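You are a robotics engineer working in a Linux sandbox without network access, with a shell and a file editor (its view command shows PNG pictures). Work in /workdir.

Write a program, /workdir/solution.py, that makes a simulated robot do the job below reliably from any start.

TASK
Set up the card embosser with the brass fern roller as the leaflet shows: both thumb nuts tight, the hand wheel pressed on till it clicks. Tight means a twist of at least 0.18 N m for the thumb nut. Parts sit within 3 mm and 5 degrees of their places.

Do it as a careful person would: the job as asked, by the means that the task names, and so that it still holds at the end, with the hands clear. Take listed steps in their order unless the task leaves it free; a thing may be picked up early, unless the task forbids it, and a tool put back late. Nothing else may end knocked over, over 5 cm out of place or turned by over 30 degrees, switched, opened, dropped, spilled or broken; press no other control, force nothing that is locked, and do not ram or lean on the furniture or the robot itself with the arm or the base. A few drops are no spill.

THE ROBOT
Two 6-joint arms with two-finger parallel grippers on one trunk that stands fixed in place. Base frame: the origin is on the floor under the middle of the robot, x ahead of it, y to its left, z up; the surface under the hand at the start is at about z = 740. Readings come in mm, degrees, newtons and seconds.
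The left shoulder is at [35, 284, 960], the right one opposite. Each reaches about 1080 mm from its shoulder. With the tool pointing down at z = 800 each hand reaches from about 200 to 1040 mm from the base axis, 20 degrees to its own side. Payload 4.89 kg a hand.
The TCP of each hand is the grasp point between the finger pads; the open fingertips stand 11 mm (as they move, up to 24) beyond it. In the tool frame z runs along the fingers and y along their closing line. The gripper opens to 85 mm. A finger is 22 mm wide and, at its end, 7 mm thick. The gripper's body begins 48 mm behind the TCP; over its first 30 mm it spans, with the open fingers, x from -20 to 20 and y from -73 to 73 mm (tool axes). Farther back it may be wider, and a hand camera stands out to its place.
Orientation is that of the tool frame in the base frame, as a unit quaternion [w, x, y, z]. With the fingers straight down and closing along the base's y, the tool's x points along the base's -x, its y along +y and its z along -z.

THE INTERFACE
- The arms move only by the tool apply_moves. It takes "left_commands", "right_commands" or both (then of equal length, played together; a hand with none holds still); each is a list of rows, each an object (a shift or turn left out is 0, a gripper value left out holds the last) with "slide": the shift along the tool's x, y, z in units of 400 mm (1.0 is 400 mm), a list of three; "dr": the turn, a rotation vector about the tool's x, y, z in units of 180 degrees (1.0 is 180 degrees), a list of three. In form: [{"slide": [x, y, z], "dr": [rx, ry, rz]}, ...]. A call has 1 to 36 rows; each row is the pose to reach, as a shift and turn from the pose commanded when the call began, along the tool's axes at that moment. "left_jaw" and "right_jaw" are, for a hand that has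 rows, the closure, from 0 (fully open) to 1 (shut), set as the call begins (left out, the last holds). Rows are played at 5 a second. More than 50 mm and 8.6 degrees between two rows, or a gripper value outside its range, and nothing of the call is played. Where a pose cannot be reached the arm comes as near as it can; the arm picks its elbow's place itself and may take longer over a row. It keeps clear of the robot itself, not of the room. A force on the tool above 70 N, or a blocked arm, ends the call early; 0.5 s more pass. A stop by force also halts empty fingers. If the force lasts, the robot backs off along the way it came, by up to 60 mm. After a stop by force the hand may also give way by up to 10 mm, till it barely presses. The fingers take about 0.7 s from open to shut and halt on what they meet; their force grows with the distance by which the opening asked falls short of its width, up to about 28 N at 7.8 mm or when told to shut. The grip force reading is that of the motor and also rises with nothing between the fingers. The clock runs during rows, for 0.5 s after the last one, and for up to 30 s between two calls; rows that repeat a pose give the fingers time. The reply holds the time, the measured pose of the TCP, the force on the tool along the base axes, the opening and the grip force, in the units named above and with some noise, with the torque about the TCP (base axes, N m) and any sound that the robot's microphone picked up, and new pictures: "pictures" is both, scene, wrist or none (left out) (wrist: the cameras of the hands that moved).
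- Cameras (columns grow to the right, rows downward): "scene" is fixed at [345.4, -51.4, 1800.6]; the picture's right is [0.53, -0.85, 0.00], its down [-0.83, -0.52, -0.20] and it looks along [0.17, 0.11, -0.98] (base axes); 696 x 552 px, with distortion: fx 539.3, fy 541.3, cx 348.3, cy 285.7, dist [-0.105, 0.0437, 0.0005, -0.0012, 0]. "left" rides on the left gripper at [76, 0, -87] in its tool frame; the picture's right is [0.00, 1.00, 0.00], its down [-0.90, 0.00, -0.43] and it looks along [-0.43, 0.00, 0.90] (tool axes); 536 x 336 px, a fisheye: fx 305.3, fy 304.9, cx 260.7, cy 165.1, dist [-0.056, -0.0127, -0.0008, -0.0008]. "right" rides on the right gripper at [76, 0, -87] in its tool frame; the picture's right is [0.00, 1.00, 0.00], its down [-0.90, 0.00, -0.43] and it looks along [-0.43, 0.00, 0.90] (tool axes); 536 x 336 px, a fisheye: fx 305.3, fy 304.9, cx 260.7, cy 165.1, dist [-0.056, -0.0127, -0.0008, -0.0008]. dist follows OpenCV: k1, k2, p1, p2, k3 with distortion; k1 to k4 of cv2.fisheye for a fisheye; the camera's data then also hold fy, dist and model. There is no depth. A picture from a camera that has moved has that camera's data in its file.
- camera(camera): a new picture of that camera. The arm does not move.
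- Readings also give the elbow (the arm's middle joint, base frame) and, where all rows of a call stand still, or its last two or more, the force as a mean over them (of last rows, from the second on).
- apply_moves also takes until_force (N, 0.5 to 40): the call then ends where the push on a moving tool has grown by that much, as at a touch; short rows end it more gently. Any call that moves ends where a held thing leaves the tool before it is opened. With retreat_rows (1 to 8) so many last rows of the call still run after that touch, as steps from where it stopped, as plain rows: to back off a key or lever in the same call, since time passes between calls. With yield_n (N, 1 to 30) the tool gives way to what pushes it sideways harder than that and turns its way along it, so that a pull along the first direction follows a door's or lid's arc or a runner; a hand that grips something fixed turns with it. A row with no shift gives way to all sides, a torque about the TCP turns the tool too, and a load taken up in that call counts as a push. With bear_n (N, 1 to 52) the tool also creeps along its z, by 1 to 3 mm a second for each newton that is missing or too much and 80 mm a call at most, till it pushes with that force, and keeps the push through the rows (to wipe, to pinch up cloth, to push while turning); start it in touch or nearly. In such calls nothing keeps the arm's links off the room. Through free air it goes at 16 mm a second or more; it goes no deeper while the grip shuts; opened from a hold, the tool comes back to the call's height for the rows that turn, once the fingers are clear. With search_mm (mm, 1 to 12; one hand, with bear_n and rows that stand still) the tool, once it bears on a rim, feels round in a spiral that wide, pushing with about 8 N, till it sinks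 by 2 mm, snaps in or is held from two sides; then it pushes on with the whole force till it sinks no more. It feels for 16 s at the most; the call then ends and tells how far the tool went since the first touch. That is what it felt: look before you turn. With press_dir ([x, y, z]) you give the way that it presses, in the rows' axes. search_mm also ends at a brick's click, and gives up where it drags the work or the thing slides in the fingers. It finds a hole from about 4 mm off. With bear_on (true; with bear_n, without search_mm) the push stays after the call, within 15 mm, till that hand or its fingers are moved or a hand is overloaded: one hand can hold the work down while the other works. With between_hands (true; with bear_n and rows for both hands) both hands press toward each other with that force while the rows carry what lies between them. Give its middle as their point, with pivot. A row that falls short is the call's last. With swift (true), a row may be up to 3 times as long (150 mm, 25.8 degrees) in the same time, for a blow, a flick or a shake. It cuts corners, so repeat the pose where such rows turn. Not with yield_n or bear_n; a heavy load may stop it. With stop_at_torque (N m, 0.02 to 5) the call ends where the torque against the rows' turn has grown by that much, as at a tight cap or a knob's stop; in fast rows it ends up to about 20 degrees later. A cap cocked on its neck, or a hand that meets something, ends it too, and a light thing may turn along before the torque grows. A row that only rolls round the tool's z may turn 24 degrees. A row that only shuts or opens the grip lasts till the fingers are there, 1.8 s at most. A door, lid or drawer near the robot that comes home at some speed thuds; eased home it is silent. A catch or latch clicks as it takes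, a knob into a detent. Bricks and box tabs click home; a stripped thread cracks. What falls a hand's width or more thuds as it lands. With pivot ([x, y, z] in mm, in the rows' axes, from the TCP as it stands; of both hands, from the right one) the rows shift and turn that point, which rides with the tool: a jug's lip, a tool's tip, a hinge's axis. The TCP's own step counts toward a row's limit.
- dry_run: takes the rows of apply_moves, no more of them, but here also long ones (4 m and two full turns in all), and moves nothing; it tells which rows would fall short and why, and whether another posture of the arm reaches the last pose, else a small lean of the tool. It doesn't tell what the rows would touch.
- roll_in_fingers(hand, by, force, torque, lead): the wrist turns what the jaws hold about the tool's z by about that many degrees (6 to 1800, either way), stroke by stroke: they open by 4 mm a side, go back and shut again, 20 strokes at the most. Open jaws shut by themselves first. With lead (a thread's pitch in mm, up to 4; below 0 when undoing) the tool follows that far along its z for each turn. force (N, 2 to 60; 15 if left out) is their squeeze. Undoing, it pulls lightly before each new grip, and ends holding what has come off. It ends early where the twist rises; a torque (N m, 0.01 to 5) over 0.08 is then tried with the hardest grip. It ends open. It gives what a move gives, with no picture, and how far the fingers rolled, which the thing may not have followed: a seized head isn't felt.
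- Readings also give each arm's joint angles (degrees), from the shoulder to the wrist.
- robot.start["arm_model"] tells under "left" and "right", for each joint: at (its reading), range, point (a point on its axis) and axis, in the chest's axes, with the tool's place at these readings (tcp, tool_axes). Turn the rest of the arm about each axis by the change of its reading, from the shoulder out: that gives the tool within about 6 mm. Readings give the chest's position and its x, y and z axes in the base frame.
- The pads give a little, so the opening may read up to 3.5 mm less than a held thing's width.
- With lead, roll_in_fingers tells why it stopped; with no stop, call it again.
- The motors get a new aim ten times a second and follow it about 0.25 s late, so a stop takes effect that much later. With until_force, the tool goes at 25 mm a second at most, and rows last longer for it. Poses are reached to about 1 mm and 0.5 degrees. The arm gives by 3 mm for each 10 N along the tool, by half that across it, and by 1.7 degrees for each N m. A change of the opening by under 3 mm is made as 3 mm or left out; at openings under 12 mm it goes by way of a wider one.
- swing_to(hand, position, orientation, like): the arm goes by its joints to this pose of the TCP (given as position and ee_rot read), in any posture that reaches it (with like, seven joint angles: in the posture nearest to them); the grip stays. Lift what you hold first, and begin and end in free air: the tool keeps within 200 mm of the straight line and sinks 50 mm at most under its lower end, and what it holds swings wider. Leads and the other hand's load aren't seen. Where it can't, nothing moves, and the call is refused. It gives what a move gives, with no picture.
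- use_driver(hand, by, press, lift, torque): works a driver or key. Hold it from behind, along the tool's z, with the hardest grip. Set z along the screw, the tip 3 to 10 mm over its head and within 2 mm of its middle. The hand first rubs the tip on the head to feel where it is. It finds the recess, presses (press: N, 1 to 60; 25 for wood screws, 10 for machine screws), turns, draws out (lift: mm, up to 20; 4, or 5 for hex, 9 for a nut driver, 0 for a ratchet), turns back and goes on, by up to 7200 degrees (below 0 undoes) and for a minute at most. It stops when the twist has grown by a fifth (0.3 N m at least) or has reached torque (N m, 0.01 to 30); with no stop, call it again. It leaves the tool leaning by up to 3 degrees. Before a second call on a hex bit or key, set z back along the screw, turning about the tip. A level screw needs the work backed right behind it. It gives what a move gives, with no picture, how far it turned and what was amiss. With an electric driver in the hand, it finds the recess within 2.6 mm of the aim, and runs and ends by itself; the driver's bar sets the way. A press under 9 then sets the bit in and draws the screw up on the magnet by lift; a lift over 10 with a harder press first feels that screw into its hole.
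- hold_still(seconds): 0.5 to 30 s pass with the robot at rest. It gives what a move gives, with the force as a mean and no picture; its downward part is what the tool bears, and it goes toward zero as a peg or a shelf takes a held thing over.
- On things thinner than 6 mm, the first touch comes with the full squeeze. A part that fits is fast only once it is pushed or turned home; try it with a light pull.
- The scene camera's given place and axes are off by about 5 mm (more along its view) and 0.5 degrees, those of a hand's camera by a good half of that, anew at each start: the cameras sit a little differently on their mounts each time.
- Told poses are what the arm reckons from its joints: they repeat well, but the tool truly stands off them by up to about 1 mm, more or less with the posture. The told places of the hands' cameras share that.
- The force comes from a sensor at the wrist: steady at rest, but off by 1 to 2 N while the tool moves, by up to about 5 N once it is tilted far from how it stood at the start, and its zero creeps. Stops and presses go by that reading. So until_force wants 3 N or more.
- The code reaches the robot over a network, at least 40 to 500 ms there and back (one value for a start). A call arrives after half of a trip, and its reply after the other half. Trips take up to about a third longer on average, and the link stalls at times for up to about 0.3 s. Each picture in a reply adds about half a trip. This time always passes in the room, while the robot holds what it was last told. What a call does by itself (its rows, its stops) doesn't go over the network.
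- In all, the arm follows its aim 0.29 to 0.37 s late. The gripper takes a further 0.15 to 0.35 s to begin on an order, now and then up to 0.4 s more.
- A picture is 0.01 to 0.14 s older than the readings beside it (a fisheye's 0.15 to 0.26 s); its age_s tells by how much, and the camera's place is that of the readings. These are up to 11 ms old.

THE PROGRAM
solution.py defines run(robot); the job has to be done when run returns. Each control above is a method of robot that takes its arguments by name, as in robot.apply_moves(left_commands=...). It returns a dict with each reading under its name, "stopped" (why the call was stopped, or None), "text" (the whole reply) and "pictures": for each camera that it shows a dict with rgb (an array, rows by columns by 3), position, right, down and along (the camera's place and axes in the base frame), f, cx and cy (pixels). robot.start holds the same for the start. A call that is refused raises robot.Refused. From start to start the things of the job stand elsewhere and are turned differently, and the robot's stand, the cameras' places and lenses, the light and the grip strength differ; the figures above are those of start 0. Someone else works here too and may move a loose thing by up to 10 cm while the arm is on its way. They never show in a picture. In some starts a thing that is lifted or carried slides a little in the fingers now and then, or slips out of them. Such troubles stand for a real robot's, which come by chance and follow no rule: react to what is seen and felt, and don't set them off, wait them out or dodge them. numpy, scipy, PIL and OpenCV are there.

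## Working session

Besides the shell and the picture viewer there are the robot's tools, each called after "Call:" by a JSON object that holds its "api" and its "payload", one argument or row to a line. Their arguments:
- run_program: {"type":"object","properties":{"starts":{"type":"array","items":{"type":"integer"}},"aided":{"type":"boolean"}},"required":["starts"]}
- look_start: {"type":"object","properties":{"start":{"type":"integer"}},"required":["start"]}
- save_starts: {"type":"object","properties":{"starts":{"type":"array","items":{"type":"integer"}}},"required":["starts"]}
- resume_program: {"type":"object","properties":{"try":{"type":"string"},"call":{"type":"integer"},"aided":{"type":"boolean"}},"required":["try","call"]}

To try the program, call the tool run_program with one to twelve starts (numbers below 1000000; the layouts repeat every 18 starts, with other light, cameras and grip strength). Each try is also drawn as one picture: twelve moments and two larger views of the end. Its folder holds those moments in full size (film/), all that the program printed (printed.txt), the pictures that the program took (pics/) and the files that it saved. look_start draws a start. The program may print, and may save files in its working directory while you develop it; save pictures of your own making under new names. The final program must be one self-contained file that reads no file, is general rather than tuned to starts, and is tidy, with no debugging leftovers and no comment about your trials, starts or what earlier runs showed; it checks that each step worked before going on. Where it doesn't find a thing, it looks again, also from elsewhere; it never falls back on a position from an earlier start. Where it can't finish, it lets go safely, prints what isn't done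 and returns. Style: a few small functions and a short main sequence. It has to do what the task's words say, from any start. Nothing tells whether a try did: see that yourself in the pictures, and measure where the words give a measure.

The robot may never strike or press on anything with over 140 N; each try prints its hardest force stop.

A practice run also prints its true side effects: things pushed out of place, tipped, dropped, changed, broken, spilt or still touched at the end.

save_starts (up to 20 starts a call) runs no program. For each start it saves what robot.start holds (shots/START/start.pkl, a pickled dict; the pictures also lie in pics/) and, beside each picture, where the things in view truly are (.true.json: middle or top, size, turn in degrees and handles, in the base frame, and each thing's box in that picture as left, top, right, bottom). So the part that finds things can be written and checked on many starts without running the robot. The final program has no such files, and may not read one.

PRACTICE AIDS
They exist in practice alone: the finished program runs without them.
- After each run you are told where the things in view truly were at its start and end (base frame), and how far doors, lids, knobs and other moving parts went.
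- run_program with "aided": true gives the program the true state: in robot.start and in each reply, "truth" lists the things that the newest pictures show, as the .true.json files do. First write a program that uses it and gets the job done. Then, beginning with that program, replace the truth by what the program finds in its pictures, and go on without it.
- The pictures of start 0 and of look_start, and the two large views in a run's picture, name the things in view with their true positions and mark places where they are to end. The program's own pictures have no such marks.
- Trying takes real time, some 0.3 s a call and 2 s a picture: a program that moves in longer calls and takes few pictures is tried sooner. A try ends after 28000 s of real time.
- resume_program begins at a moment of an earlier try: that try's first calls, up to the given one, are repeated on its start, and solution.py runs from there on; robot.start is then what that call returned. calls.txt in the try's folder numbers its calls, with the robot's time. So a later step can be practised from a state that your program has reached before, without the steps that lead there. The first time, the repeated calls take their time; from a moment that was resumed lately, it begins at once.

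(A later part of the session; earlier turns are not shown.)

```bash
cd /workdir && ls && ls src dev runs && wc -l src/* && cat build.sh && cat src/a_geom.py src/b_parts.py
```

```text
__pycache__
build.sh
dev
exp.sh
pics
runs
shots
show_truth.py
solution.py
src
src_016
src_old
start0
dev:
base.py
cal0.py
cam.py
ed.py
eng.py
exp1.py
exp2.py
exp3.py
fitframe.py
fitparts.py
frames.json
lay.py
mont.py
ortho.py
refit.py
solution_old.py
t_far.py
t_mask.py
t_plan.py
t_spot.py
truth.py
v1.py
v10.py
v2.py
v3.py
v4.py
v5.py
v6.py
v7.py
v8.py
v9.py

runs:
002_start1
003_start0
004_start0
005_start7
006_start0
007_start0
008_start0
009_start0
010_start0
011_start0
011_start1
011_start18
011_start36
011_start7
012_start0
012_start1
012_start19
012_start7
013_start0
013_start1
014_start0
015_start0
016_start36
017_start36
018_start59
018_start60
018_start61
018_start62
019_start59
019_start60
019_start61
019_start62

src:
a_geom.py
b_parts.py
c_vision.py
d_arm.py
e_bench.py
f_plan.py
g_job.py
z_dev.py
  127 src/a_geom.py
  167 src/b_parts.py
  250 src/c_vision.py
  162 src/d_arm.py
  198 src/e_bench.py
  115 src/f_plan.py
  295 src/g_job.py
  101 src/z_dev.py
 1415 total
#!/bin/bash
# build.sh dev|final
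cd /workdir/src
if [ "$1" = final ]; then cat [a-y]_*.py | grep -v '#DEV' > ../solution.py; else cat [a-z]_*.py > ../solution.py; fi
python3 -m py_compile ../solution.py && wc -l ../solution.py
"""Sets up the card embosser as its leaflet shows.

Parts are found by fitting their outlines in the hand cameras' pictures. Lengths are in mm, angles in
degrees, and a pose is a 4 x 4 matrix. Each part's axes are those it has in the finished embosser:
x away from the robot, y to the left along the rollers, z up.
"""
import copy
from contextlib import suppress
from dataclasses import dataclass
from functools import cached_property, lru_cache
from itertools import chain, islice, product

import cv2
import numpy as np
from numpy.linalg import inv, norm
from scipy.spatial import ConvexHull
from scipy.spatial.transform import Rotation


class Trouble(Exception):
    """A step did not work."""


# ---------------------------------------------------------------- geometry

def pose(shift=(0, 0, 0), turn=(0, 0, 0)):
    T = np.eye(4)
    T[:3, :3] = cv2.Rodrigues(np.radians(turn, dtype=float))[0]
    T[:3, 3] = shift
    return T


def about(axis, angle):
    return pose(turn=angle * np.eye(3)['xyz'.index(axis)])


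def carry(T, points):
    return np.asarray(points, float) @ T[:3, :3].T + T[:3, 3]


def turn_of(T):
    return np.degrees(cv2.Rodrigues(T[:3, :3].copy())[0].ravel())


def angle_between(a, b):
    return np.degrees(np.arccos(np.clip(np.dot(a, b) / norm(a) / norm(b), -1, 1)))


def apart(A, B):
    return norm(A[:3, 3] - B[:3, 3])


def raised(T, height):
    return pose((0, 0, height)) @ T


def backed(T, distance):
    return T @ pose((0, 0, -distance))


def box(x, y, z):
    return np.array(list(product(x, y, z)), float)


def drum(axis, radii, levels, middle=(0, 0), sides=32):
    a = np.arange(sides) * 2 * np.pi / sides
    rings = [np.insert(middle + r * np.c_[np.cos(a), np.sin(a)], 'xyz'.index(axis), h, axis=1)
             for r, h in zip(np.broadcast_to(radii, len(levels)), levels)]
    return np.vstack(rings)


def skin(x, y, z, step=8):
    """Points all over a box."""
    grid = box(*[np.linspace(a, b, int(abs(b - a) / step) + 2) for a, b in (x, y, z)])
    return grid[((grid == grid.min(0)) | (grid == grid.max(0))).any(1)]


class Solid:
    """A convex body. Its paint names the colour by which its outline is found; faces across the bare
    axis don't have that colour."""

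    def __init__(self, points, paint=None, bare=None):
        self.points, self.paint = np.array(points, float), paint
        self.low, self.high = self.points.min(0), self.points.max(0)
        hull = ConvexHull(self.points)
        faces = hull.equations
        self.planes = np.unique(faces.round(6), axis=0)
        edges = np.array([(*np.delete(hull.simplices[i], k), i, j)
                          for i, others in enumerate(hull.neighbors) for k, j in enumerate(others)
                          if j > i and faces[i, :3] @ faces[j, :3] < 0.9999])
        if bare:
            faces[abs(faces[:, 'xyz'.index(bare)]) > 0.99] = (0, 0, 0, -1)
        self.edges, self.edge_faces = edges[:, :2], faces[edges[:, 2:]]

    def at(self, T):
        moved, back = copy.copy(self), inv(T)
        moved.points = carry(T, self.points)
        moved.low, moved.high = moved.points.min(0), moved.points.max(0)
        moved.planes, moved.edge_faces = self.planes @ back, self.edge_faces @ back
        return moved

    def gap(self, points, most):
        """How far the nearest point is outside the body, counted up to the given most."""
        near = points[((points > self.low - most) & (points < self.high + most)).all(1)]
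        return (near @ self.planes[:, :3].T + self.planes[:, 3]).max(1).min(initial=most)

    def crossing(self, eye, points, grow=0.0):
        """Where the sight lines enter the body (1 is at the point), or infinity where they miss it."""
        start = self.planes[:, :3] @ eye + self.planes[:, 3] - grow
        slope = (points - eye) @ self.planes[:, :3].T
        t = -start / np.where(abs(slope) < 1e-9, 1e-9, slope)
        enter, leave = np.where(slope < 0, t, -np.inf).max(1), np.where(slope >= 0, t, np.inf).min(1)
        return np.where((enter < leave) & (leave > 0), enter, np.inf)


def placed(solids, T):
    return [solid.at(T) for solid in solids]


def clearance(points, solids, most=20.0):
    low, high = points.min(0) - most, points.max(0) + most
    return min((s.gap(points, most) for s in solids if (s.low < high).all() and (s.high > low).all()), default=most)


def first_crossing(solids, eye, points, grow=0.0):
    points = np.atleast_2d(points)
    return np.min([np.full(len(points), np.inf)] + [s.crossing(eye, points, grow) for s in solids], axis=0)


# ---------------------------------------------------------------- the embosser and its parts

TABLE = 740
UP = np.array([0, 0, 1])
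DOWN = about('y', 180)
SIDES = (1, -1)
POST = ((10.75, 11), (10.75, 111.7), (13.2, 114.1), (28.7, 114.1), (28.7, 11))
FOOT = ((28.7, 11), (28.7, 49.5), (37.8, 11))
FRAME = ([Solid(box((-49.6, 49.6), (-74.6, 74.6), (0, 11)), 'green')]
         + [Solid(box((-10.75, 10.75), (v * 48.3, v * 61.8), (11, 34)), 'green') for v in SIDES]
         + [Solid([(u * x, v * y, z) for x, z in shape for y in (48.3, 61.8)], 'green')
            for shape, u, v in product((POST, FOOT), SIDES, SIDES)]
         + [Solid(drum('z', 4.3, (11, 13.8), (u * 40.1, v * 30.2), 12), 'steel') for u, v in product(SIDES, SIDES)]
         + [Solid(drum('z', 3, (114, 127.3), (v * 20, v * 55), 12), 'steel') for v in SIDES])
LEAFLET = [Solid([(x, y, z) for x, z in ((0, 4), (149, 266), (153, 264), (4, 2)) for y in (-210, 210)], 'steel')]
LEAFLET_BULK = [Solid([(x, y, z) for x, z in ((-2, 0), (149, 268), (175, 255), (28, 0)) for y in (-210, 210)]),
                Solid(box((0, 193), (-210, 210), (0, 4))), Solid(box((60, 193), (-150, 150), (0, 105)))]
TABLE_TOP = Solid(box((0, 1500), (-1500, 1500), (0, TABLE)))
# In the frame's axes: the corners of the bench it is bolted to, the wall, and the room it takes when finished.
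BENCH = np.array([(-200, -450), (300, 450)])
WALL = Solid(box((311, 700), (-900, 900), (-100, 900)))
ASSEMBLED = Solid(box((-33, 33), (-68, 68), (0, 144)))
# Round the fern roller: its cradle with the spare roller. Round the wheel: its chock.
CRADLE = [Solid(box((-102, 102), (v * 49, v * 64), (-32, 3))) for v in SIDES] + [
    Solid(drum('y', 18, (-63, 63), (72, 0), 12))]
CHOCK = [Solid(box((u * 21, u * 33), (-23, 23), (-32, -20))) for u in SIDES]


def fingertip(width):
    """How far the fingertips stand beyond the TCP at this opening."""
    return np.sqrt(57.15 ** 2 - (width / 2 - 5.3) ** 2) - 32.4


@dataclass(eq=False)
class Grip:
    tool: np.ndarray    # the TCP in the part's axes
    width: float
    cost: float

    @property
    def opening(self):
        return self.width + 12

    @cached_property
    def tips(self):
        outer = self.opening / 2 + 7.5
        return carry(self.tool, box((-11, 11), (-outer, outer), [fingertip(self.width)]))


def grips(middle, width, yaws, leans, depths, shifts=(0,), cost=0):
    """Grips across a point of a part. The fingers close along the part's y turned by yaw and lean about that
    line; their tips reach beyond the point by depth, and stand beside it by shift."""
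    return [Grip(pose(middle) @ about('z', yaw) @ about('y', -lean) @ DOWN @ pose((shift, 0, depth - fingertip(width))),
                 width, cost + abs(shift) + 3 * max(8 - depth, 0))
            for yaw, lean, depth, shift in product(yaws, leans, depths, shifts)]


@dataclass(eq=False)
class Kind:
    name: str
    solids: list        # it is found by the paint of the first
    axis: str           # a turn about this axis by a multiple of the step leaves it the same
    step: int
    rests: list         # ways to lie on the table, handiest first: (tilt, spin, span of distinct headings)
    fitting: list       # grips with which it can be fitted
    moving: list        # grips with which it can be moved or turned over
    entry: float        # this far short of its seat it is clear of the embosser
    slack: float = 0    # this far short of its seat it may sit before it is fastened
    stand: float = 0    # its height in its cradle or chock

    @property
    def paint(self):
        return self.solids[0].paint

    @cached_property
    def turns(self):
        return [about(self.axis, angle) for angle in range(0, 360, self.step)]

    @cached_property
    def body(self):
        return np.vstack([solid.points for solid in self.solids if solid.paint == self.paint])

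    @cached_property
    def corners(self):
        return np.vstack([solid.points for solid in self.solids])

    @cached_property
    def skin(self):
        return np.vstack([skin(*zip(solid.low, solid.high)) for solid in self.solids])

    def lying(self, tilt, spin):
        """Its pose at rest on a table at height 0."""
        T = about('x', tilt) @ about('z', spin)
        return raised(T, -carry(T, self.corners)[:, 2].min())


def roller(name, paint, stub, span, entry):
    solids = [Solid(drum('y', (17, 17.9, 17.9, 17), (-42.1, -41.2, 41.2, 42.1)), paint)] + [
        Solid(drum('y', radius, ends), 'steel', 'y') for radius, ends in [(12, (-47, 47)), (9.8, (-63, 63))] + stub]
    across = [(0, 0, 0), 36, (90, -90)]
    return Kind(name, solids, 'y', 10, [(0, 0, span)], grips(*across, (0, 15, -15), [9]),
                grips(*across, range(-45, 46, 15), [9]), entry, stand=32)


ALL_ROUND = range(0, 360, 15)
RUBBER = roller('rubber roller', 'black', [(4.5, (-79.5, 0))], 360, 82)
FERN = roller('fern roller', 'brass', [], 180, 46)
BLOCK = Kind('pressure block',
             [Solid(box((-9.8, 9.8), (-7.6, 7.6), (0.2, 23.7)), 'red')]
             + [Solid(box((-14.8, 14.8), (v * 7.6, v * 10.6), (4.1, 23.7)), 'red') for v in SIDES],
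             'z', 180, [(0, 0, 180), (90, 90, 360), (90, 0, 360), (180, 0, 180)],
             grips((0, 0, 19), 21, [0], range(-20, 21, 10), (8, 6)),
             grips((0, 0, 14), 21, [0], ALL_ROUND, (8, 5, 2), (0, 3, -3))
             + grips((0, 0, 14), 30, [90], ALL_ROUND, (8, 5, 2), (0, 3, -3), cost=5), 25)
BRIDGE = Kind('bridge plate',
              [Solid(box((-29.1, 29.1), (-66, 66), (7.9, 8)), 'steel'), Solid(box((-28, 28), (-65, 65), (0, 1))),
               Solid(box((-6.7, 6.7), (-27.4, 27.4), (8, 29)), 'dark')]
              + [Solid(drum('z', 3.75, (8.5, 8.51), (v * 20, v * 55), 12), 'dark') for v in SIDES],
              'z', 180, [(0, 0, 180)],
              grips((0, 0, 20), 14, [90], range(-20, 21, 10), (9, 6)),
              grips((0, 0, 20), 14, [90], ALL_ROUND, (9, 6, 3, 0))
              + grips((0, 0, 20), 56, [0], ALL_ROUND, (9, 6, 3, 0), cost=10), 14)
NUT = Kind('thumb nut',
           [Solid(drum('z', 12.9, (4.9, 15)), 'yellow'), Solid(drum('z', 7, (0, 4.9), sides=16), 'yellow')]
           + [Solid(drum('z', 3.1, (z, z + 0.01), sides=16), 'dark') for z in (15.5, -0.5)],
           'z', 15, [(0, 0, 10), (90, 0, 360), (180, 0, 10)],
           grips((0, 0, 10), 25, [0], [0], [7]),
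           grips((0, 0, 10), 25, [0], ALL_ROUND, (6, 3, 0), (0, 3, -3, 6, -6)), 6, slack=6)
WHEEL = Kind('hand wheel',
             [Solid(drum('y', (22.8, 25.7, 25.7), (-11, -8.1, 11)), 'red'),
              Solid(drum('y', 9.5, (-11.6, -11.5), sides=16), 'yellow'),
              Solid(drum('y', 5, (11.5, 11.6), sides=16), 'dark')],
             'y', 10, [(0, 0, 360), (-90, 0, 10), (90, 0, 10)],
             grips((0, -3, 0), 52, [90], (20, 30, 45), (9, 5, 1))
             + grips((0, -3, 0), 52, [-90], (-20, -30, -45), (9, 5, 1), cost=20),
             grips((0, 0, 0), 52, [90], ALL_ROUND, (9, 5, 1)) + grips((0, 0, 14), 22, (0, 180), [0], [10]),
             18, slack=8, stand=32)
# Shut fingers with the edge of their tips on the middle of the wheel's cap.
PRESSING = grips((0, -11.6, 0), 0, [90], (35, 45), [0], [11])

# The leaflet's steps: each part and its seat in the frame's axes.
STEPS = ([(RUBBER, pose((0, 0, 44))), (FERN, pose((0, 0, 80)))]
         + [(BLOCK, pose((0, v * 55, 90))) for v in SIDES] + [(BRIDGE, pose((0, 0, 114.5)))]
         + [(NUT, pose((v * 20, v * 55, 122.5))) for v in SIDES] + [(WHEEL, pose((0, -77, 44)))])


def way_in(kind, seat, distance):
    """Where a part is this far short of its seat: the wheel comes from the side, the others from above."""
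    return seat @ pose((0, -distance, 0)) if kind is WHEEL else raised(seat, distance)


@dataclass(eq=False)
class Part:
    kind: Kind
    at: np.ndarray
    score: float = 0.0      # how well it matched the pictures
    fast: bool = False      # tightened or clicked home

    @property
    def solids(self):
        return placed(self.kind.solids, self.at)

    @property
    def middle(self):
        return carry(self.at, self.kind.body).mean(0)
```

```bash
cd /workdir && cat src/c_vision.py src/d_arm.py
```

```text
# ---------------------------------------------------------------- seeing

WOOD = np.float32([182, 145, 96])


def tints(rgb):
    """How red, how blue and how light the colours are."""
    log = np.log(rgb + 6)
    return log[..., 0] - log[..., 1], log[..., 2] - log[..., 1], log.mean(-1)


def balanced(rgb):
    """The picture, made good where its red is burnt out, and with the bench's wood in its usual colour."""
    rgb = rgb.astype(np.float32)
    burnt = (rgb[..., 0] > 248) & (rgb[..., 2] < 200)
    rgb[burnt, 0] = np.maximum(rgb[burnt, 0], 1.25 * rgb[burnt, 1])
    red, blue, _ = tints(rgb)
    wood = rgb[(abs(red - 0.25) < 0.2) & (abs(blue + 0.45) < 0.25)]
    return rgb * WOOD / np.float32(np.percentile(wood, 80, axis=0)) if len(wood) > 3000 else rgb


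def camera_axes(picture, origin):
    axes = Rotation.from_matrix(np.array([picture[k] for k in ('right', 'down', 'along')]).T)
    return pose(origin, axes.as_rotvec(degrees=True))


class View:
    """A hand camera's picture. The mount leads from the TCP to the camera; the fingers hide some of it."""

    def __init__(self, picture, tcp, mount, fingers):
        self.lens, self.mount, self.fingers = picture, mount, fingers
        self.image = cv2.GaussianBlur(balanced(picture['rgb']), (0, 0), 0.6)
        self.told = camera_axes(picture, tcp)

    @property
    def at(self):
        return self.told @ self.mount

    @property
    def eye(self):
        return self.at[:3, 3]

    def pixels(self, points):
        """Where points, given in the camera's axes, show in the picture."""
        lens, r = self.lens, np.hypot(points[:, 0], points[:, 1]) + 1e-9
        angle = np.minimum(np.arctan2(r, points[:, 2]), 1.4)
        scale = angle * np.polyval([*lens['dist'][::-1], 1], angle ** 2) / r
        return (lens['cx'], lens['cy']) + points[:, :2] * scale[:, None] * (lens['f'], lens['fy'])

    def ray(self, pixel):
        lens = self.lens
        K = np.array([[lens['f'], 0, lens['cx']], [0, lens['fy'], lens['cy']], [0, 0, 1]])
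        flat = cv2.fisheye.undistortPoints(np.array([[pixel]], float), K, np.array(lens['dist'], float))[0, 0]
        return self.at[:3, :3] @ (*flat, 1)

    def on_level(self, pixel, height):
        """The point at this height that a pixel shows."""
        ray = self.ray(pixel)
        return self.eye + ray * (height - self.eye[2]) / min(ray[2], -1e-3)

    def shape(self, points):
        """The convex outline that points make in the picture."""
        return cv2.convexHull(self.pixels(carry(inv(self.at), points)).astype(np.float32))

    def inside(self, pixels):
        return ((pixels > 3) & (pixels < np.array(self.image.shape[1::-1]) - 4)).all(1)


def likeness(rgb, paint):
    """From 0 to 1: how much the colours look like this paint rather than like the bench's wood."""
    red, blue, light = tints(rgb)
    grey = np.minimum((blue - red + 0.45) / 0.25, (red + 0.3) / 0.15)
    green = np.minimum((-red - 0.1) / 0.25, (0.15 - blue) / 0.1)
    return np.clip({
        'red': (red - 0.5) / 0.35,
        'yellow': (-blue - red - 0.3) / 0.5,
        'brass': (-blue - red - 0.26) / 0.2,
        'steel': grey,
        'black': np.minimum(grey, (4.75 - light) / 0.4),
        'dark': (4.8 - light) / 1.0,
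        'pure green': green,
        'green': np.maximum(green, np.minimum((0.2 - red) / 0.12, (4.7 - light) / 0.4)),
    }[paint], 0, 1)


def outline(solids, eye, blockers):
    """Points on the visible outline of each painted solid, with the way along it and the way inward."""
    for solid in solids:
        facing = solid.edge_faces[..., :3] @ eye + solid.edge_faces[..., 3] > 0
        ends = solid.points[solid.edges[facing[:, 0] != facing[:, 1]]]
        if solid.paint is None or not len(ends):
            continue
        counts = np.maximum(1, (norm(ends[:, 1] - ends[:, 0], axis=1) / 2).astype(int))
        share = np.concatenate([(np.arange(n) + 0.5) / n for n in counts])[:, None]
        first, last = np.repeat(ends, counts, axis=0).transpose(1, 0, 2)
        points = first + share * (last - first)
        shows = first_crossing(blockers, eye, points, 1.0) > 1
        for other in solids:
            if other is not solid:
                shows &= other.crossing(eye, points, 0.4) > (1e9 if other.paint == solid.paint else 1)
        if shows.any():
            yield solid.paint, points[shows], (last - first)[shows], (solid.points.mean(0) - points)[shows]


def edges_near(view, solids, T, reach, blockers):
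    """For the model at T in the camera's axes: its outline's points in the picture, their paints, the
    picture's edge near each and that edge's normal, which is zero where there is none."""
    steps = np.arange(-reach - 2, reach + 2.1, 0.5)
    found = [(np.zeros((0, 3)), np.zeros(0, str), np.zeros((0, 2)), np.zeros((0, 2)))]
    for paint, points, along, inward in outline(solids, inv(T)[:3, 3], blockers):
        here, ahead, within = (view.pixels(carry(T, points + 0.01 * way)) for way in (0, along, inward))
        normal = (ahead - here)[:, ::-1] * (1, -1)
        normal *= (np.sign(((here - within) * normal).sum(1)) / (norm(normal, axis=1) + 1e-12))[:, None]
        line = (here[:, None] + steps[:, None] * normal[:, None]).astype(np.float32)
        colours = cv2.remap(view.image, line, None, cv2.INTER_LINEAR, borderMode=cv2.BORDER_REPLICATE)
        like = likeness(colours, paint)
        leaves = np.clip(like[:, 1:-9] - like[:, 9:-1], 0, 1)
        slope = norm(colours[:, 5:-3] - colours[:, 3:-5], axis=2)
        before, peak, after = slope[:, :-2], slope[:, 1:-1], slope[:, 2:]
        merit = peak * leaves * ((peak >= before) & (peak >= after) & (peak > 5) & (leaves > 0.25))
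        best = np.arange(len(points)), merit.argmax(1)
        bend = np.minimum(before[best] - 2 * peak[best] + after[best], -1e-6)
        offset = steps[best[1] + 5] + 0.25 * np.clip((before[best] - after[best]) / bend, -1, 1)
        columns = points, np.full(len(points), paint), here + offset[:, None] * normal, normal * (merit[best] > 0)[:, None]
        found.append([column[view.inside(here)] for column in columns])
    return [np.concatenate(column) for column in zip(*found)]


def fit(views, solids, T, spread, reaches, blockers=(), axes=None, mount_spread=(0,) * 6):
    """Moves the model from T till its outline lies on the pictures' edges. The spreads say how far each
    shift and turn is expected to be off: of the model, in the given axes or else in the base's, and of the
    camera's mount. Gives the pose and the share of the outline that was matched."""
    scale = np.array([*spread, *mount_spread], float)
    free = np.flatnonzero(scale)
    axes = pose(T[:3, 3]) if axes is None else axes
    hiding = [placed([*blockers, *view.fingers], inv(T)) for view in views]

    def unpack(x):
        change = np.zeros(12)
        change[free] = x * scale[free]
        return axes @ pose(change[:3], change[3:6]) @ inv(axes) @ T, pose(change[6:9], change[9:])

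    def misses(x):
        model, mount = unpack(x)
        return np.concatenate([((view.pixels(carry(inv(view.at @ mount) @ model, points)) - edge) * normal).sum(1)
                               for view, (points, _, edge, normal) in zip(views, matches)])

    x = np.zeros(len(free))
    for reach in reaches:
        model, mount = unpack(x)
        matches = [edges_near(view, solids, inv(view.at @ mount) @ model, reach, hides) for view, hides in zip(views, hiding)]
        for tolerance in reach * np.array([1, 0.5, 0.3, 0.2]):
            miss = misses(x)
            slopes = np.array([(misses(x + 1e-3 * unit) - miss) / 1e-3 for unit in np.eye(len(x))])
            weight = 200 * len(views) / max(len(miss), 40) / (1 + (miss / tolerance) ** 2)
            x -= np.linalg.solve(slopes * weight @ slopes.T + np.eye(len(x)), slopes * weight @ miss + x)
    _, paints, _, normals = (np.concatenate(column) for column in zip(*matches))
    hits = [((abs(misses(x)) < 1) & normals.any(1))[paints == paint] for paint in set(paints)]
    score = sum(hit.mean() * min(len(hit), 30) for hit in hits) / max(sum(min(len(hit), 30) for hit in hits), 20)
    model, mount = unpack(x)
    if any(mount_spread):
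        views[0].mount[:] = views[0].mount @ mount
    return model, score


def blobs(view, paint):
    """The convex outlines of the picture's patches of this paint."""
    mask = (likeness(view.image, paint) > 0.5).astype(np.uint8)
    if paint == 'brass':
        mask = cv2.morphologyEx(mask, cv2.MORPH_CLOSE, np.ones((7, 7), np.uint8))
    mask = cv2.morphologyEx(mask, cv2.MORPH_OPEN, np.ones((3, 3), np.uint8))
    contours = cv2.findContours(mask, cv2.RETR_EXTERNAL, cv2.CHAIN_APPROX_NONE)[0]
    return [cv2.convexHull(c).astype(np.float32) for c in contours if cv2.contourArea(c) > 30]


def middle(polygon):
    m = cv2.moments(polygon)
    return np.array([m['m10'], m['m01']]) / max(m['m00'], 1e-9)


def overlap(a, b):
    both = cv2.intersectConvexConvex(a, b)[0]
    return both / max(cv2.contourArea(a) + cv2.contourArea(b) - both, 1)


def lay_on(view, blob, corners, T):
    """Shifts a body level from T so that it shows over the blob. Gives its pose and the overlap."""
    centre = carry(T, corners).mean(0)
    goal = view.on_level(middle(blob), centre[2])
    T = pose(goal - centre) @ T
    T = pose(goal - view.on_level(middle(view.shape(carry(T, corners))), centre[2])) @ T
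    return T, overlap(view.shape(carry(T, corners)), blob)


def headings(view, blob, corners, rest, span):
    """The poses, turned from this rest on the table, that cover a blob better than their neighbours."""
    if lay_on(view, blob, corners, raised(rest, TABLE))[1] < 0.2:
        return []
    laid = [lay_on(view, blob, corners, pose((0, 0, TABLE), (0, 0, yaw)) @ rest) for yaw in range(-span // 2, span // 2, 10)]
    cover = np.array([share for _, share in laid])
    peaks = (cover >= np.roll(cover, 1)) & (cover >= np.roll(cover, -1)) & (cover > max(cover.max() - 0.1, 0.45))
    return [laid[i] for i in np.flatnonzero(peaks)]


def resting(views, kind, shows, blockers):
    """The parts of this kind that the pictures show at rest on the table or in their stands."""
    rests = [(pose(kind.stand * UP), kind.rests[0][2])] * bool(kind.stand)
    rests += [(kind.lying(tilt, spin), span) for tilt, spin, span in kind.rests]
    rests = [(rest, span, 0.9 if rank else 1) for rank, (rest, span) in enumerate(rests)]
    parts = []
    for view in views:
        for blob in blobs(view, kind.paint):
            point = view.on_level(middle(blob), TABLE + 15)
            if shows(view, point) and not any(p.score > 0.7 and norm(p.at[:2, 3] - point[:2]) < 20 for p in parts):
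                for rest, span, likely in rests:
                    for T, cover in headings(view, blob, kind.body, rest, span):
                        T, score = fit(views, kind.solids, T, (8, 8, 0.6, 0, 0, 8), (6, 3, 2), blockers)
                        parts.append(Part(kind, T, likely * score * min(cover / 0.75, 1)))
    return parts


def askew(views, kind, shows, blockers):
    """The parts of this kind that two pictures show lying anyhow."""
    parts, centre = [], (kind.body.min(0) + kind.body.max(0)) / 2
    attitudes = [pose(turn=turn) @ pose(-centre) for turn in Rotation.random(1200).as_rotvec(degrees=True)]
    for pair in product(*(blobs(view, kind.paint) for view in views)):
        rays = np.array([view.ray(middle(blob)) for view, blob in zip(views, pair)])
        lengths = np.linalg.lstsq(rays.T * SIDES, views[1].eye - views[0].eye, rcond=None)[0]
        ends = [view.eye + length * ray for view, length, ray in zip(views, lengths, rays)]
        point = np.mean(ends, axis=0)

        def cover(T):
            return np.mean([overlap(view.shape(carry(T, kind.body) + point), blob) for view, blob in zip(views, pair)])

        if (norm(ends[0] - ends[1]) < np.ptp(kind.body, axis=0).max() / 3 and all(shows(view, point) for view in views)
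                and max(map(cover, attitudes[:30])) > 0.25):
            for T in sorted(attitudes, key=cover)[-20:]:
                parts.append(Part(kind, *fit(views, kind.solids, pose(point) @ T, (6, 6, 6, 12, 12, 12), (10, 6, 3, 2), blockers)))
    return parts


def distinct(parts):
    """Of parts that are said to lie in one place, the best seen one."""
    kept = []
    for part in sorted(parts, key=lambda part: -part.score):
        if part.score > 0.3 and all(norm(part.middle[:2] - other.middle[:2]) > 22 for other in kept):
            kept.append(part)
    return kept


# ---------------------------------------------------------------- the arms

REACH = 810         # upper arm and forearm, a little short of straight
MOST_LEAN = 63
CAMERA = pose((76, 0, -87), (0, -25.5, 0))
BALL = np.array([p / norm(p) for p in box(*[(-1, 0, 1)] * 3) if p.any()])
DETOURS = sorted(box((0, -60, -140, -240), (0, -80, 80), (0, 40, 100, 170, 260)), key=norm)


@lru_cache
def hand_skin(width):
    """Points all over the gripper at this opening, in the tool's axes."""
    tip, half = fingertip(width), width / 2
    boxes = [((-20, 20), (-60 - half / 3, 60 + half / 3), (-96, -50)), ((-56, -30), (-19, 19), (-123, -85)),
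             ((62, 97), (-14, 14), (-118, -85))]
    for s in SIDES:
        boxes += [((-11, 11), (s * half, s * (half + 7.5)), (tip - 38, tip)),
                  ((-9, 9), (s * (half + 7), s * (half + 14)), (tip - 40, tip - 6)),
                  ((-17, 17), (s * half, s * (half + 32)), (tip - 70, tip - 43))]
    return np.vstack([skin(*b) for b in boxes] + [drum('z', 38, range(-200, -100, 12), sides=16)])


def aimed(place, yaw=0, lean=0):
    """A tool pose that points down, turned by yaw and then leaning ahead."""
    return pose(place) @ about('z', yaw) @ about('y', -lean) @ DOWN


def lean_of(T):
    return angle_between(T[:3, 2], -UP)


class Hand:
    def __init__(self, robot, name):
        self.robot, self.name, self.side = robot, name, 1 if name == 'left' else -1
        self.base = np.add(robot.start['chest position'], robot.start['arm_model'][name]['point'][0])
        self.home = aimed((440, self.side * 470, 1060))
        self.frame = None               # the embosser's frame as this hand reckons it
        self.load = self.hold = None    # the part it holds, and that part's pose in the tool's axes
        self.lost = None                # a part that has just slipped out
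        self.read(robot.start)
        self.mount = inv(camera_axes(self.picture, self.at[:3, 3])) @ camera_axes(self.picture, self.picture['position'])

    def read(self, reply):
        w, *xyz = reply[self.name + '_ee_rot']
        self.at = pose(reply[self.name + '_position'], Rotation.from_quat([*xyz, w]).as_rotvec(degrees=True))
        self.width = reply[self.name + '_gripper_width']
        self.force = np.array(reply[self.name + '_force'])
        self.torque = np.array(reply[self.name + '_ft_torque'])
        self.stopped, self.heard = reply.get('stopped'), str(reply.get('heard', ''))
        self.picture = reply.get('pictures', {}).get(self.name)
        self.reply = reply  #DEV

    def heading(self, T):
        """The way the arm points, seen from above, at a tool pose."""
        x, y = (T[:3, 3] - 242 * T[:3, 2] - self.base)[:2]
        return np.degrees(np.arctan2(y, x) + self.side * np.arcsin(min(134 / np.hypot(x, y), 1)))

    def roll(self, T):
        """How far the last joint is turned from its middle at a tool pose."""
        yaw = np.degrees(np.arctan2(-T[1, 0] - T[0, 1], T[1, 1] - T[0, 0]))
        return (yaw - self.heading(T) + 180) % 360 - 180

    def wrist(self, T):
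        """The wrist's three joints at a tool pose, outermost first."""
        heading = np.radians(self.heading(T))
        across = np.array([-np.sin(heading), np.cos(heading), 0])
        outer, ahead = T[:3, 3] - 242 * T[:3, 2], np.cross(T[:3, 2], across)
        second = outer - 100 * ahead / norm(ahead)
        return np.array([outer, second, second + self.side * 134 * across])

    def stretch(self, T):
        return norm(self.wrist(T)[2] - self.base)

    def effort(self, T):
        """What a tool pose costs in stretch, lean and roll; infinite where the arm can't take it."""
        stretch, lean, roll = self.stretch(T), lean_of(T), abs(self.roll(T))
        if stretch > REACH or lean > MOST_LEAN or roll > 155:
            return np.inf
        return stretch / 30 + max(stretch - 770, 0) / 3 + lean / 2 + roll / 15

    def room(self, T, width, obstacles, load=()):
        """How much room the hand, its wrist and its load have at a tool pose."""
        bodies = carry(T, np.vstack([hand_skin(round(width)), *load])), np.vstack(self.wrist(T)[:, None] + 64 * BALL)
        return min(clearance(points, obstacles) for points in bodies)

    def line(self, A, B, step=40):
        """Poses from A to B that are one row apart. The wrist unwinds rather than pass through its limit."""
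        def numbers(T):
            axis = np.cross(-UP, T[:3, 2])
            return np.r_[T[:3, 3], axis / (norm(axis) + 1e-12) * lean_of(T), self.heading(T) + self.roll(T)]
        a, b = numbers(A), numbers(B)
        count = int(max(norm((b - a)[:3]) / step, (norm((b - a)[3:6]) + abs(b - a)[6]) / 8)) + 1
        return [pose(x[:3], x[3:6]) @ about('z', x[6]) @ DOWN for x in np.linspace(a, b, count + 1)[1:]]

    def drawn_in(self, T):
        """The pose, moved toward the shoulder as far as is needed to reach it with ease."""
        inward = np.r_[(self.base - T[:3, 3])[:2], 0]
        for _ in range(40):
            if self.stretch(T) > REACH - 15:
                T = pose(10 * inward / norm(inward)) @ T
        return T

    def route(self, goal, width, obstacles):
        """The shortest way to the goal, with two corners at most, that keeps clear of the obstacles.
        It may pass close to them only near its ends."""
        load = [carry(self.hold, self.load.kind.skin)] if self.load else []
        ends = [(T, self.room(T, width, obstacles, load)) for T in (self.at, goal)]

        def clear(A, B):
            return all(self.stretch(T) < REACH + 4 and self.room(T, width, obstacles, load)
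                       >= min(15, *(room - 1 + max(apart(T, end) - 20, 0) / 8 for end, room in ends))
                       for T in self.line(A, B, 15))

        corners = [[end] + [self.drawn_in(pose(shift) @ end) for shift in DETOURS[1:]] for end, _ in ends]
        reached = lru_cache(None)(lambda end, i: i == 0 or clear(corners[end][0], corners[end][i]))
        ways = [((i, j), (self.at, A, B, goal)) for (i, A), (j, B) in product(*map(enumerate, corners))]
        for (i, j), stops in sorted(ways, key=lambda way: sum(map(apart, way[1], way[1][1:]))):
            if reached(0, i) and reached(1, j) and clear(*stops[1:3]):
                return [T for A, B in zip(stops, stops[1:]) if A is not B for T in self.line(A, B) + [B]]
        raise Trouble(f'the {self.name} hand has no clear way')

    def play(self, poses, width=None, **options):
        """Moves through the poses, and stops early where the robot does."""
        if width is not None:
            options[self.name + '_jaw'] = float(np.clip((84.8 - width) / 84.8, 0, 1))
        for first in range(0, len(poses), 36):
            steps = [inv(self.at) @ T for T in poses[first:first + 36]]
            rows = [{'slide': list(T[:3, 3] / 400), 'dr': list(turn_of(T) / 180)} for T in steps]
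            try:
                self.read(self.robot.apply_moves(**{self.name + '_commands': rows}, **options))
            except self.robot.Refused as refusal:
                raise Trouble(f'a move was refused: {refusal}')
            if self.stopped or self.heard:  #DEV
                log('   stopped:', str(self.stopped)[:100], self.heard)  #DEV
            if self.load and (self.width < 8 or 'left the tool' in str(self.stopped)):
                self.lost, self.load = self.load, None
                self.lost.at = self.at @ self.hold
                raise Trouble(f'the {self.lost.kind.name} slipped out of the fingers')
            if self.stopped:
                break

    def go(self, goal, step=40, **options):
        self.play(self.line(self.at, goal, step) + [goal], **options)

    def settle(self, goal):
        """Goes to a pose, and corrects what is left of the error."""
        for _ in range(3):
            self.go(goal, step=15)
            if apart(self.at, goal) < 0.4:
                break

    def bear(self, force, way=-UP, rows=5):
        self.play([self.at] * rows, bear_n=force, press_dir=list(self.at[:3, :3].T @ way))

    def look(self):
        self.play([self.at], pictures='wrist')
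        tip, half = fingertip(self.width), self.width / 2
        fingers = [Solid(box((-w, w), (s * half, s * (half + thick)), z)).at(self.at) for s in SIDES
                   for w, thick, z in ((11, 12, (tip - 40, tip)), (18, 32, (tip - 80, tip - 38)))]
        return View(self.picture, self.at[:3, 3], self.mount, fingers)
```

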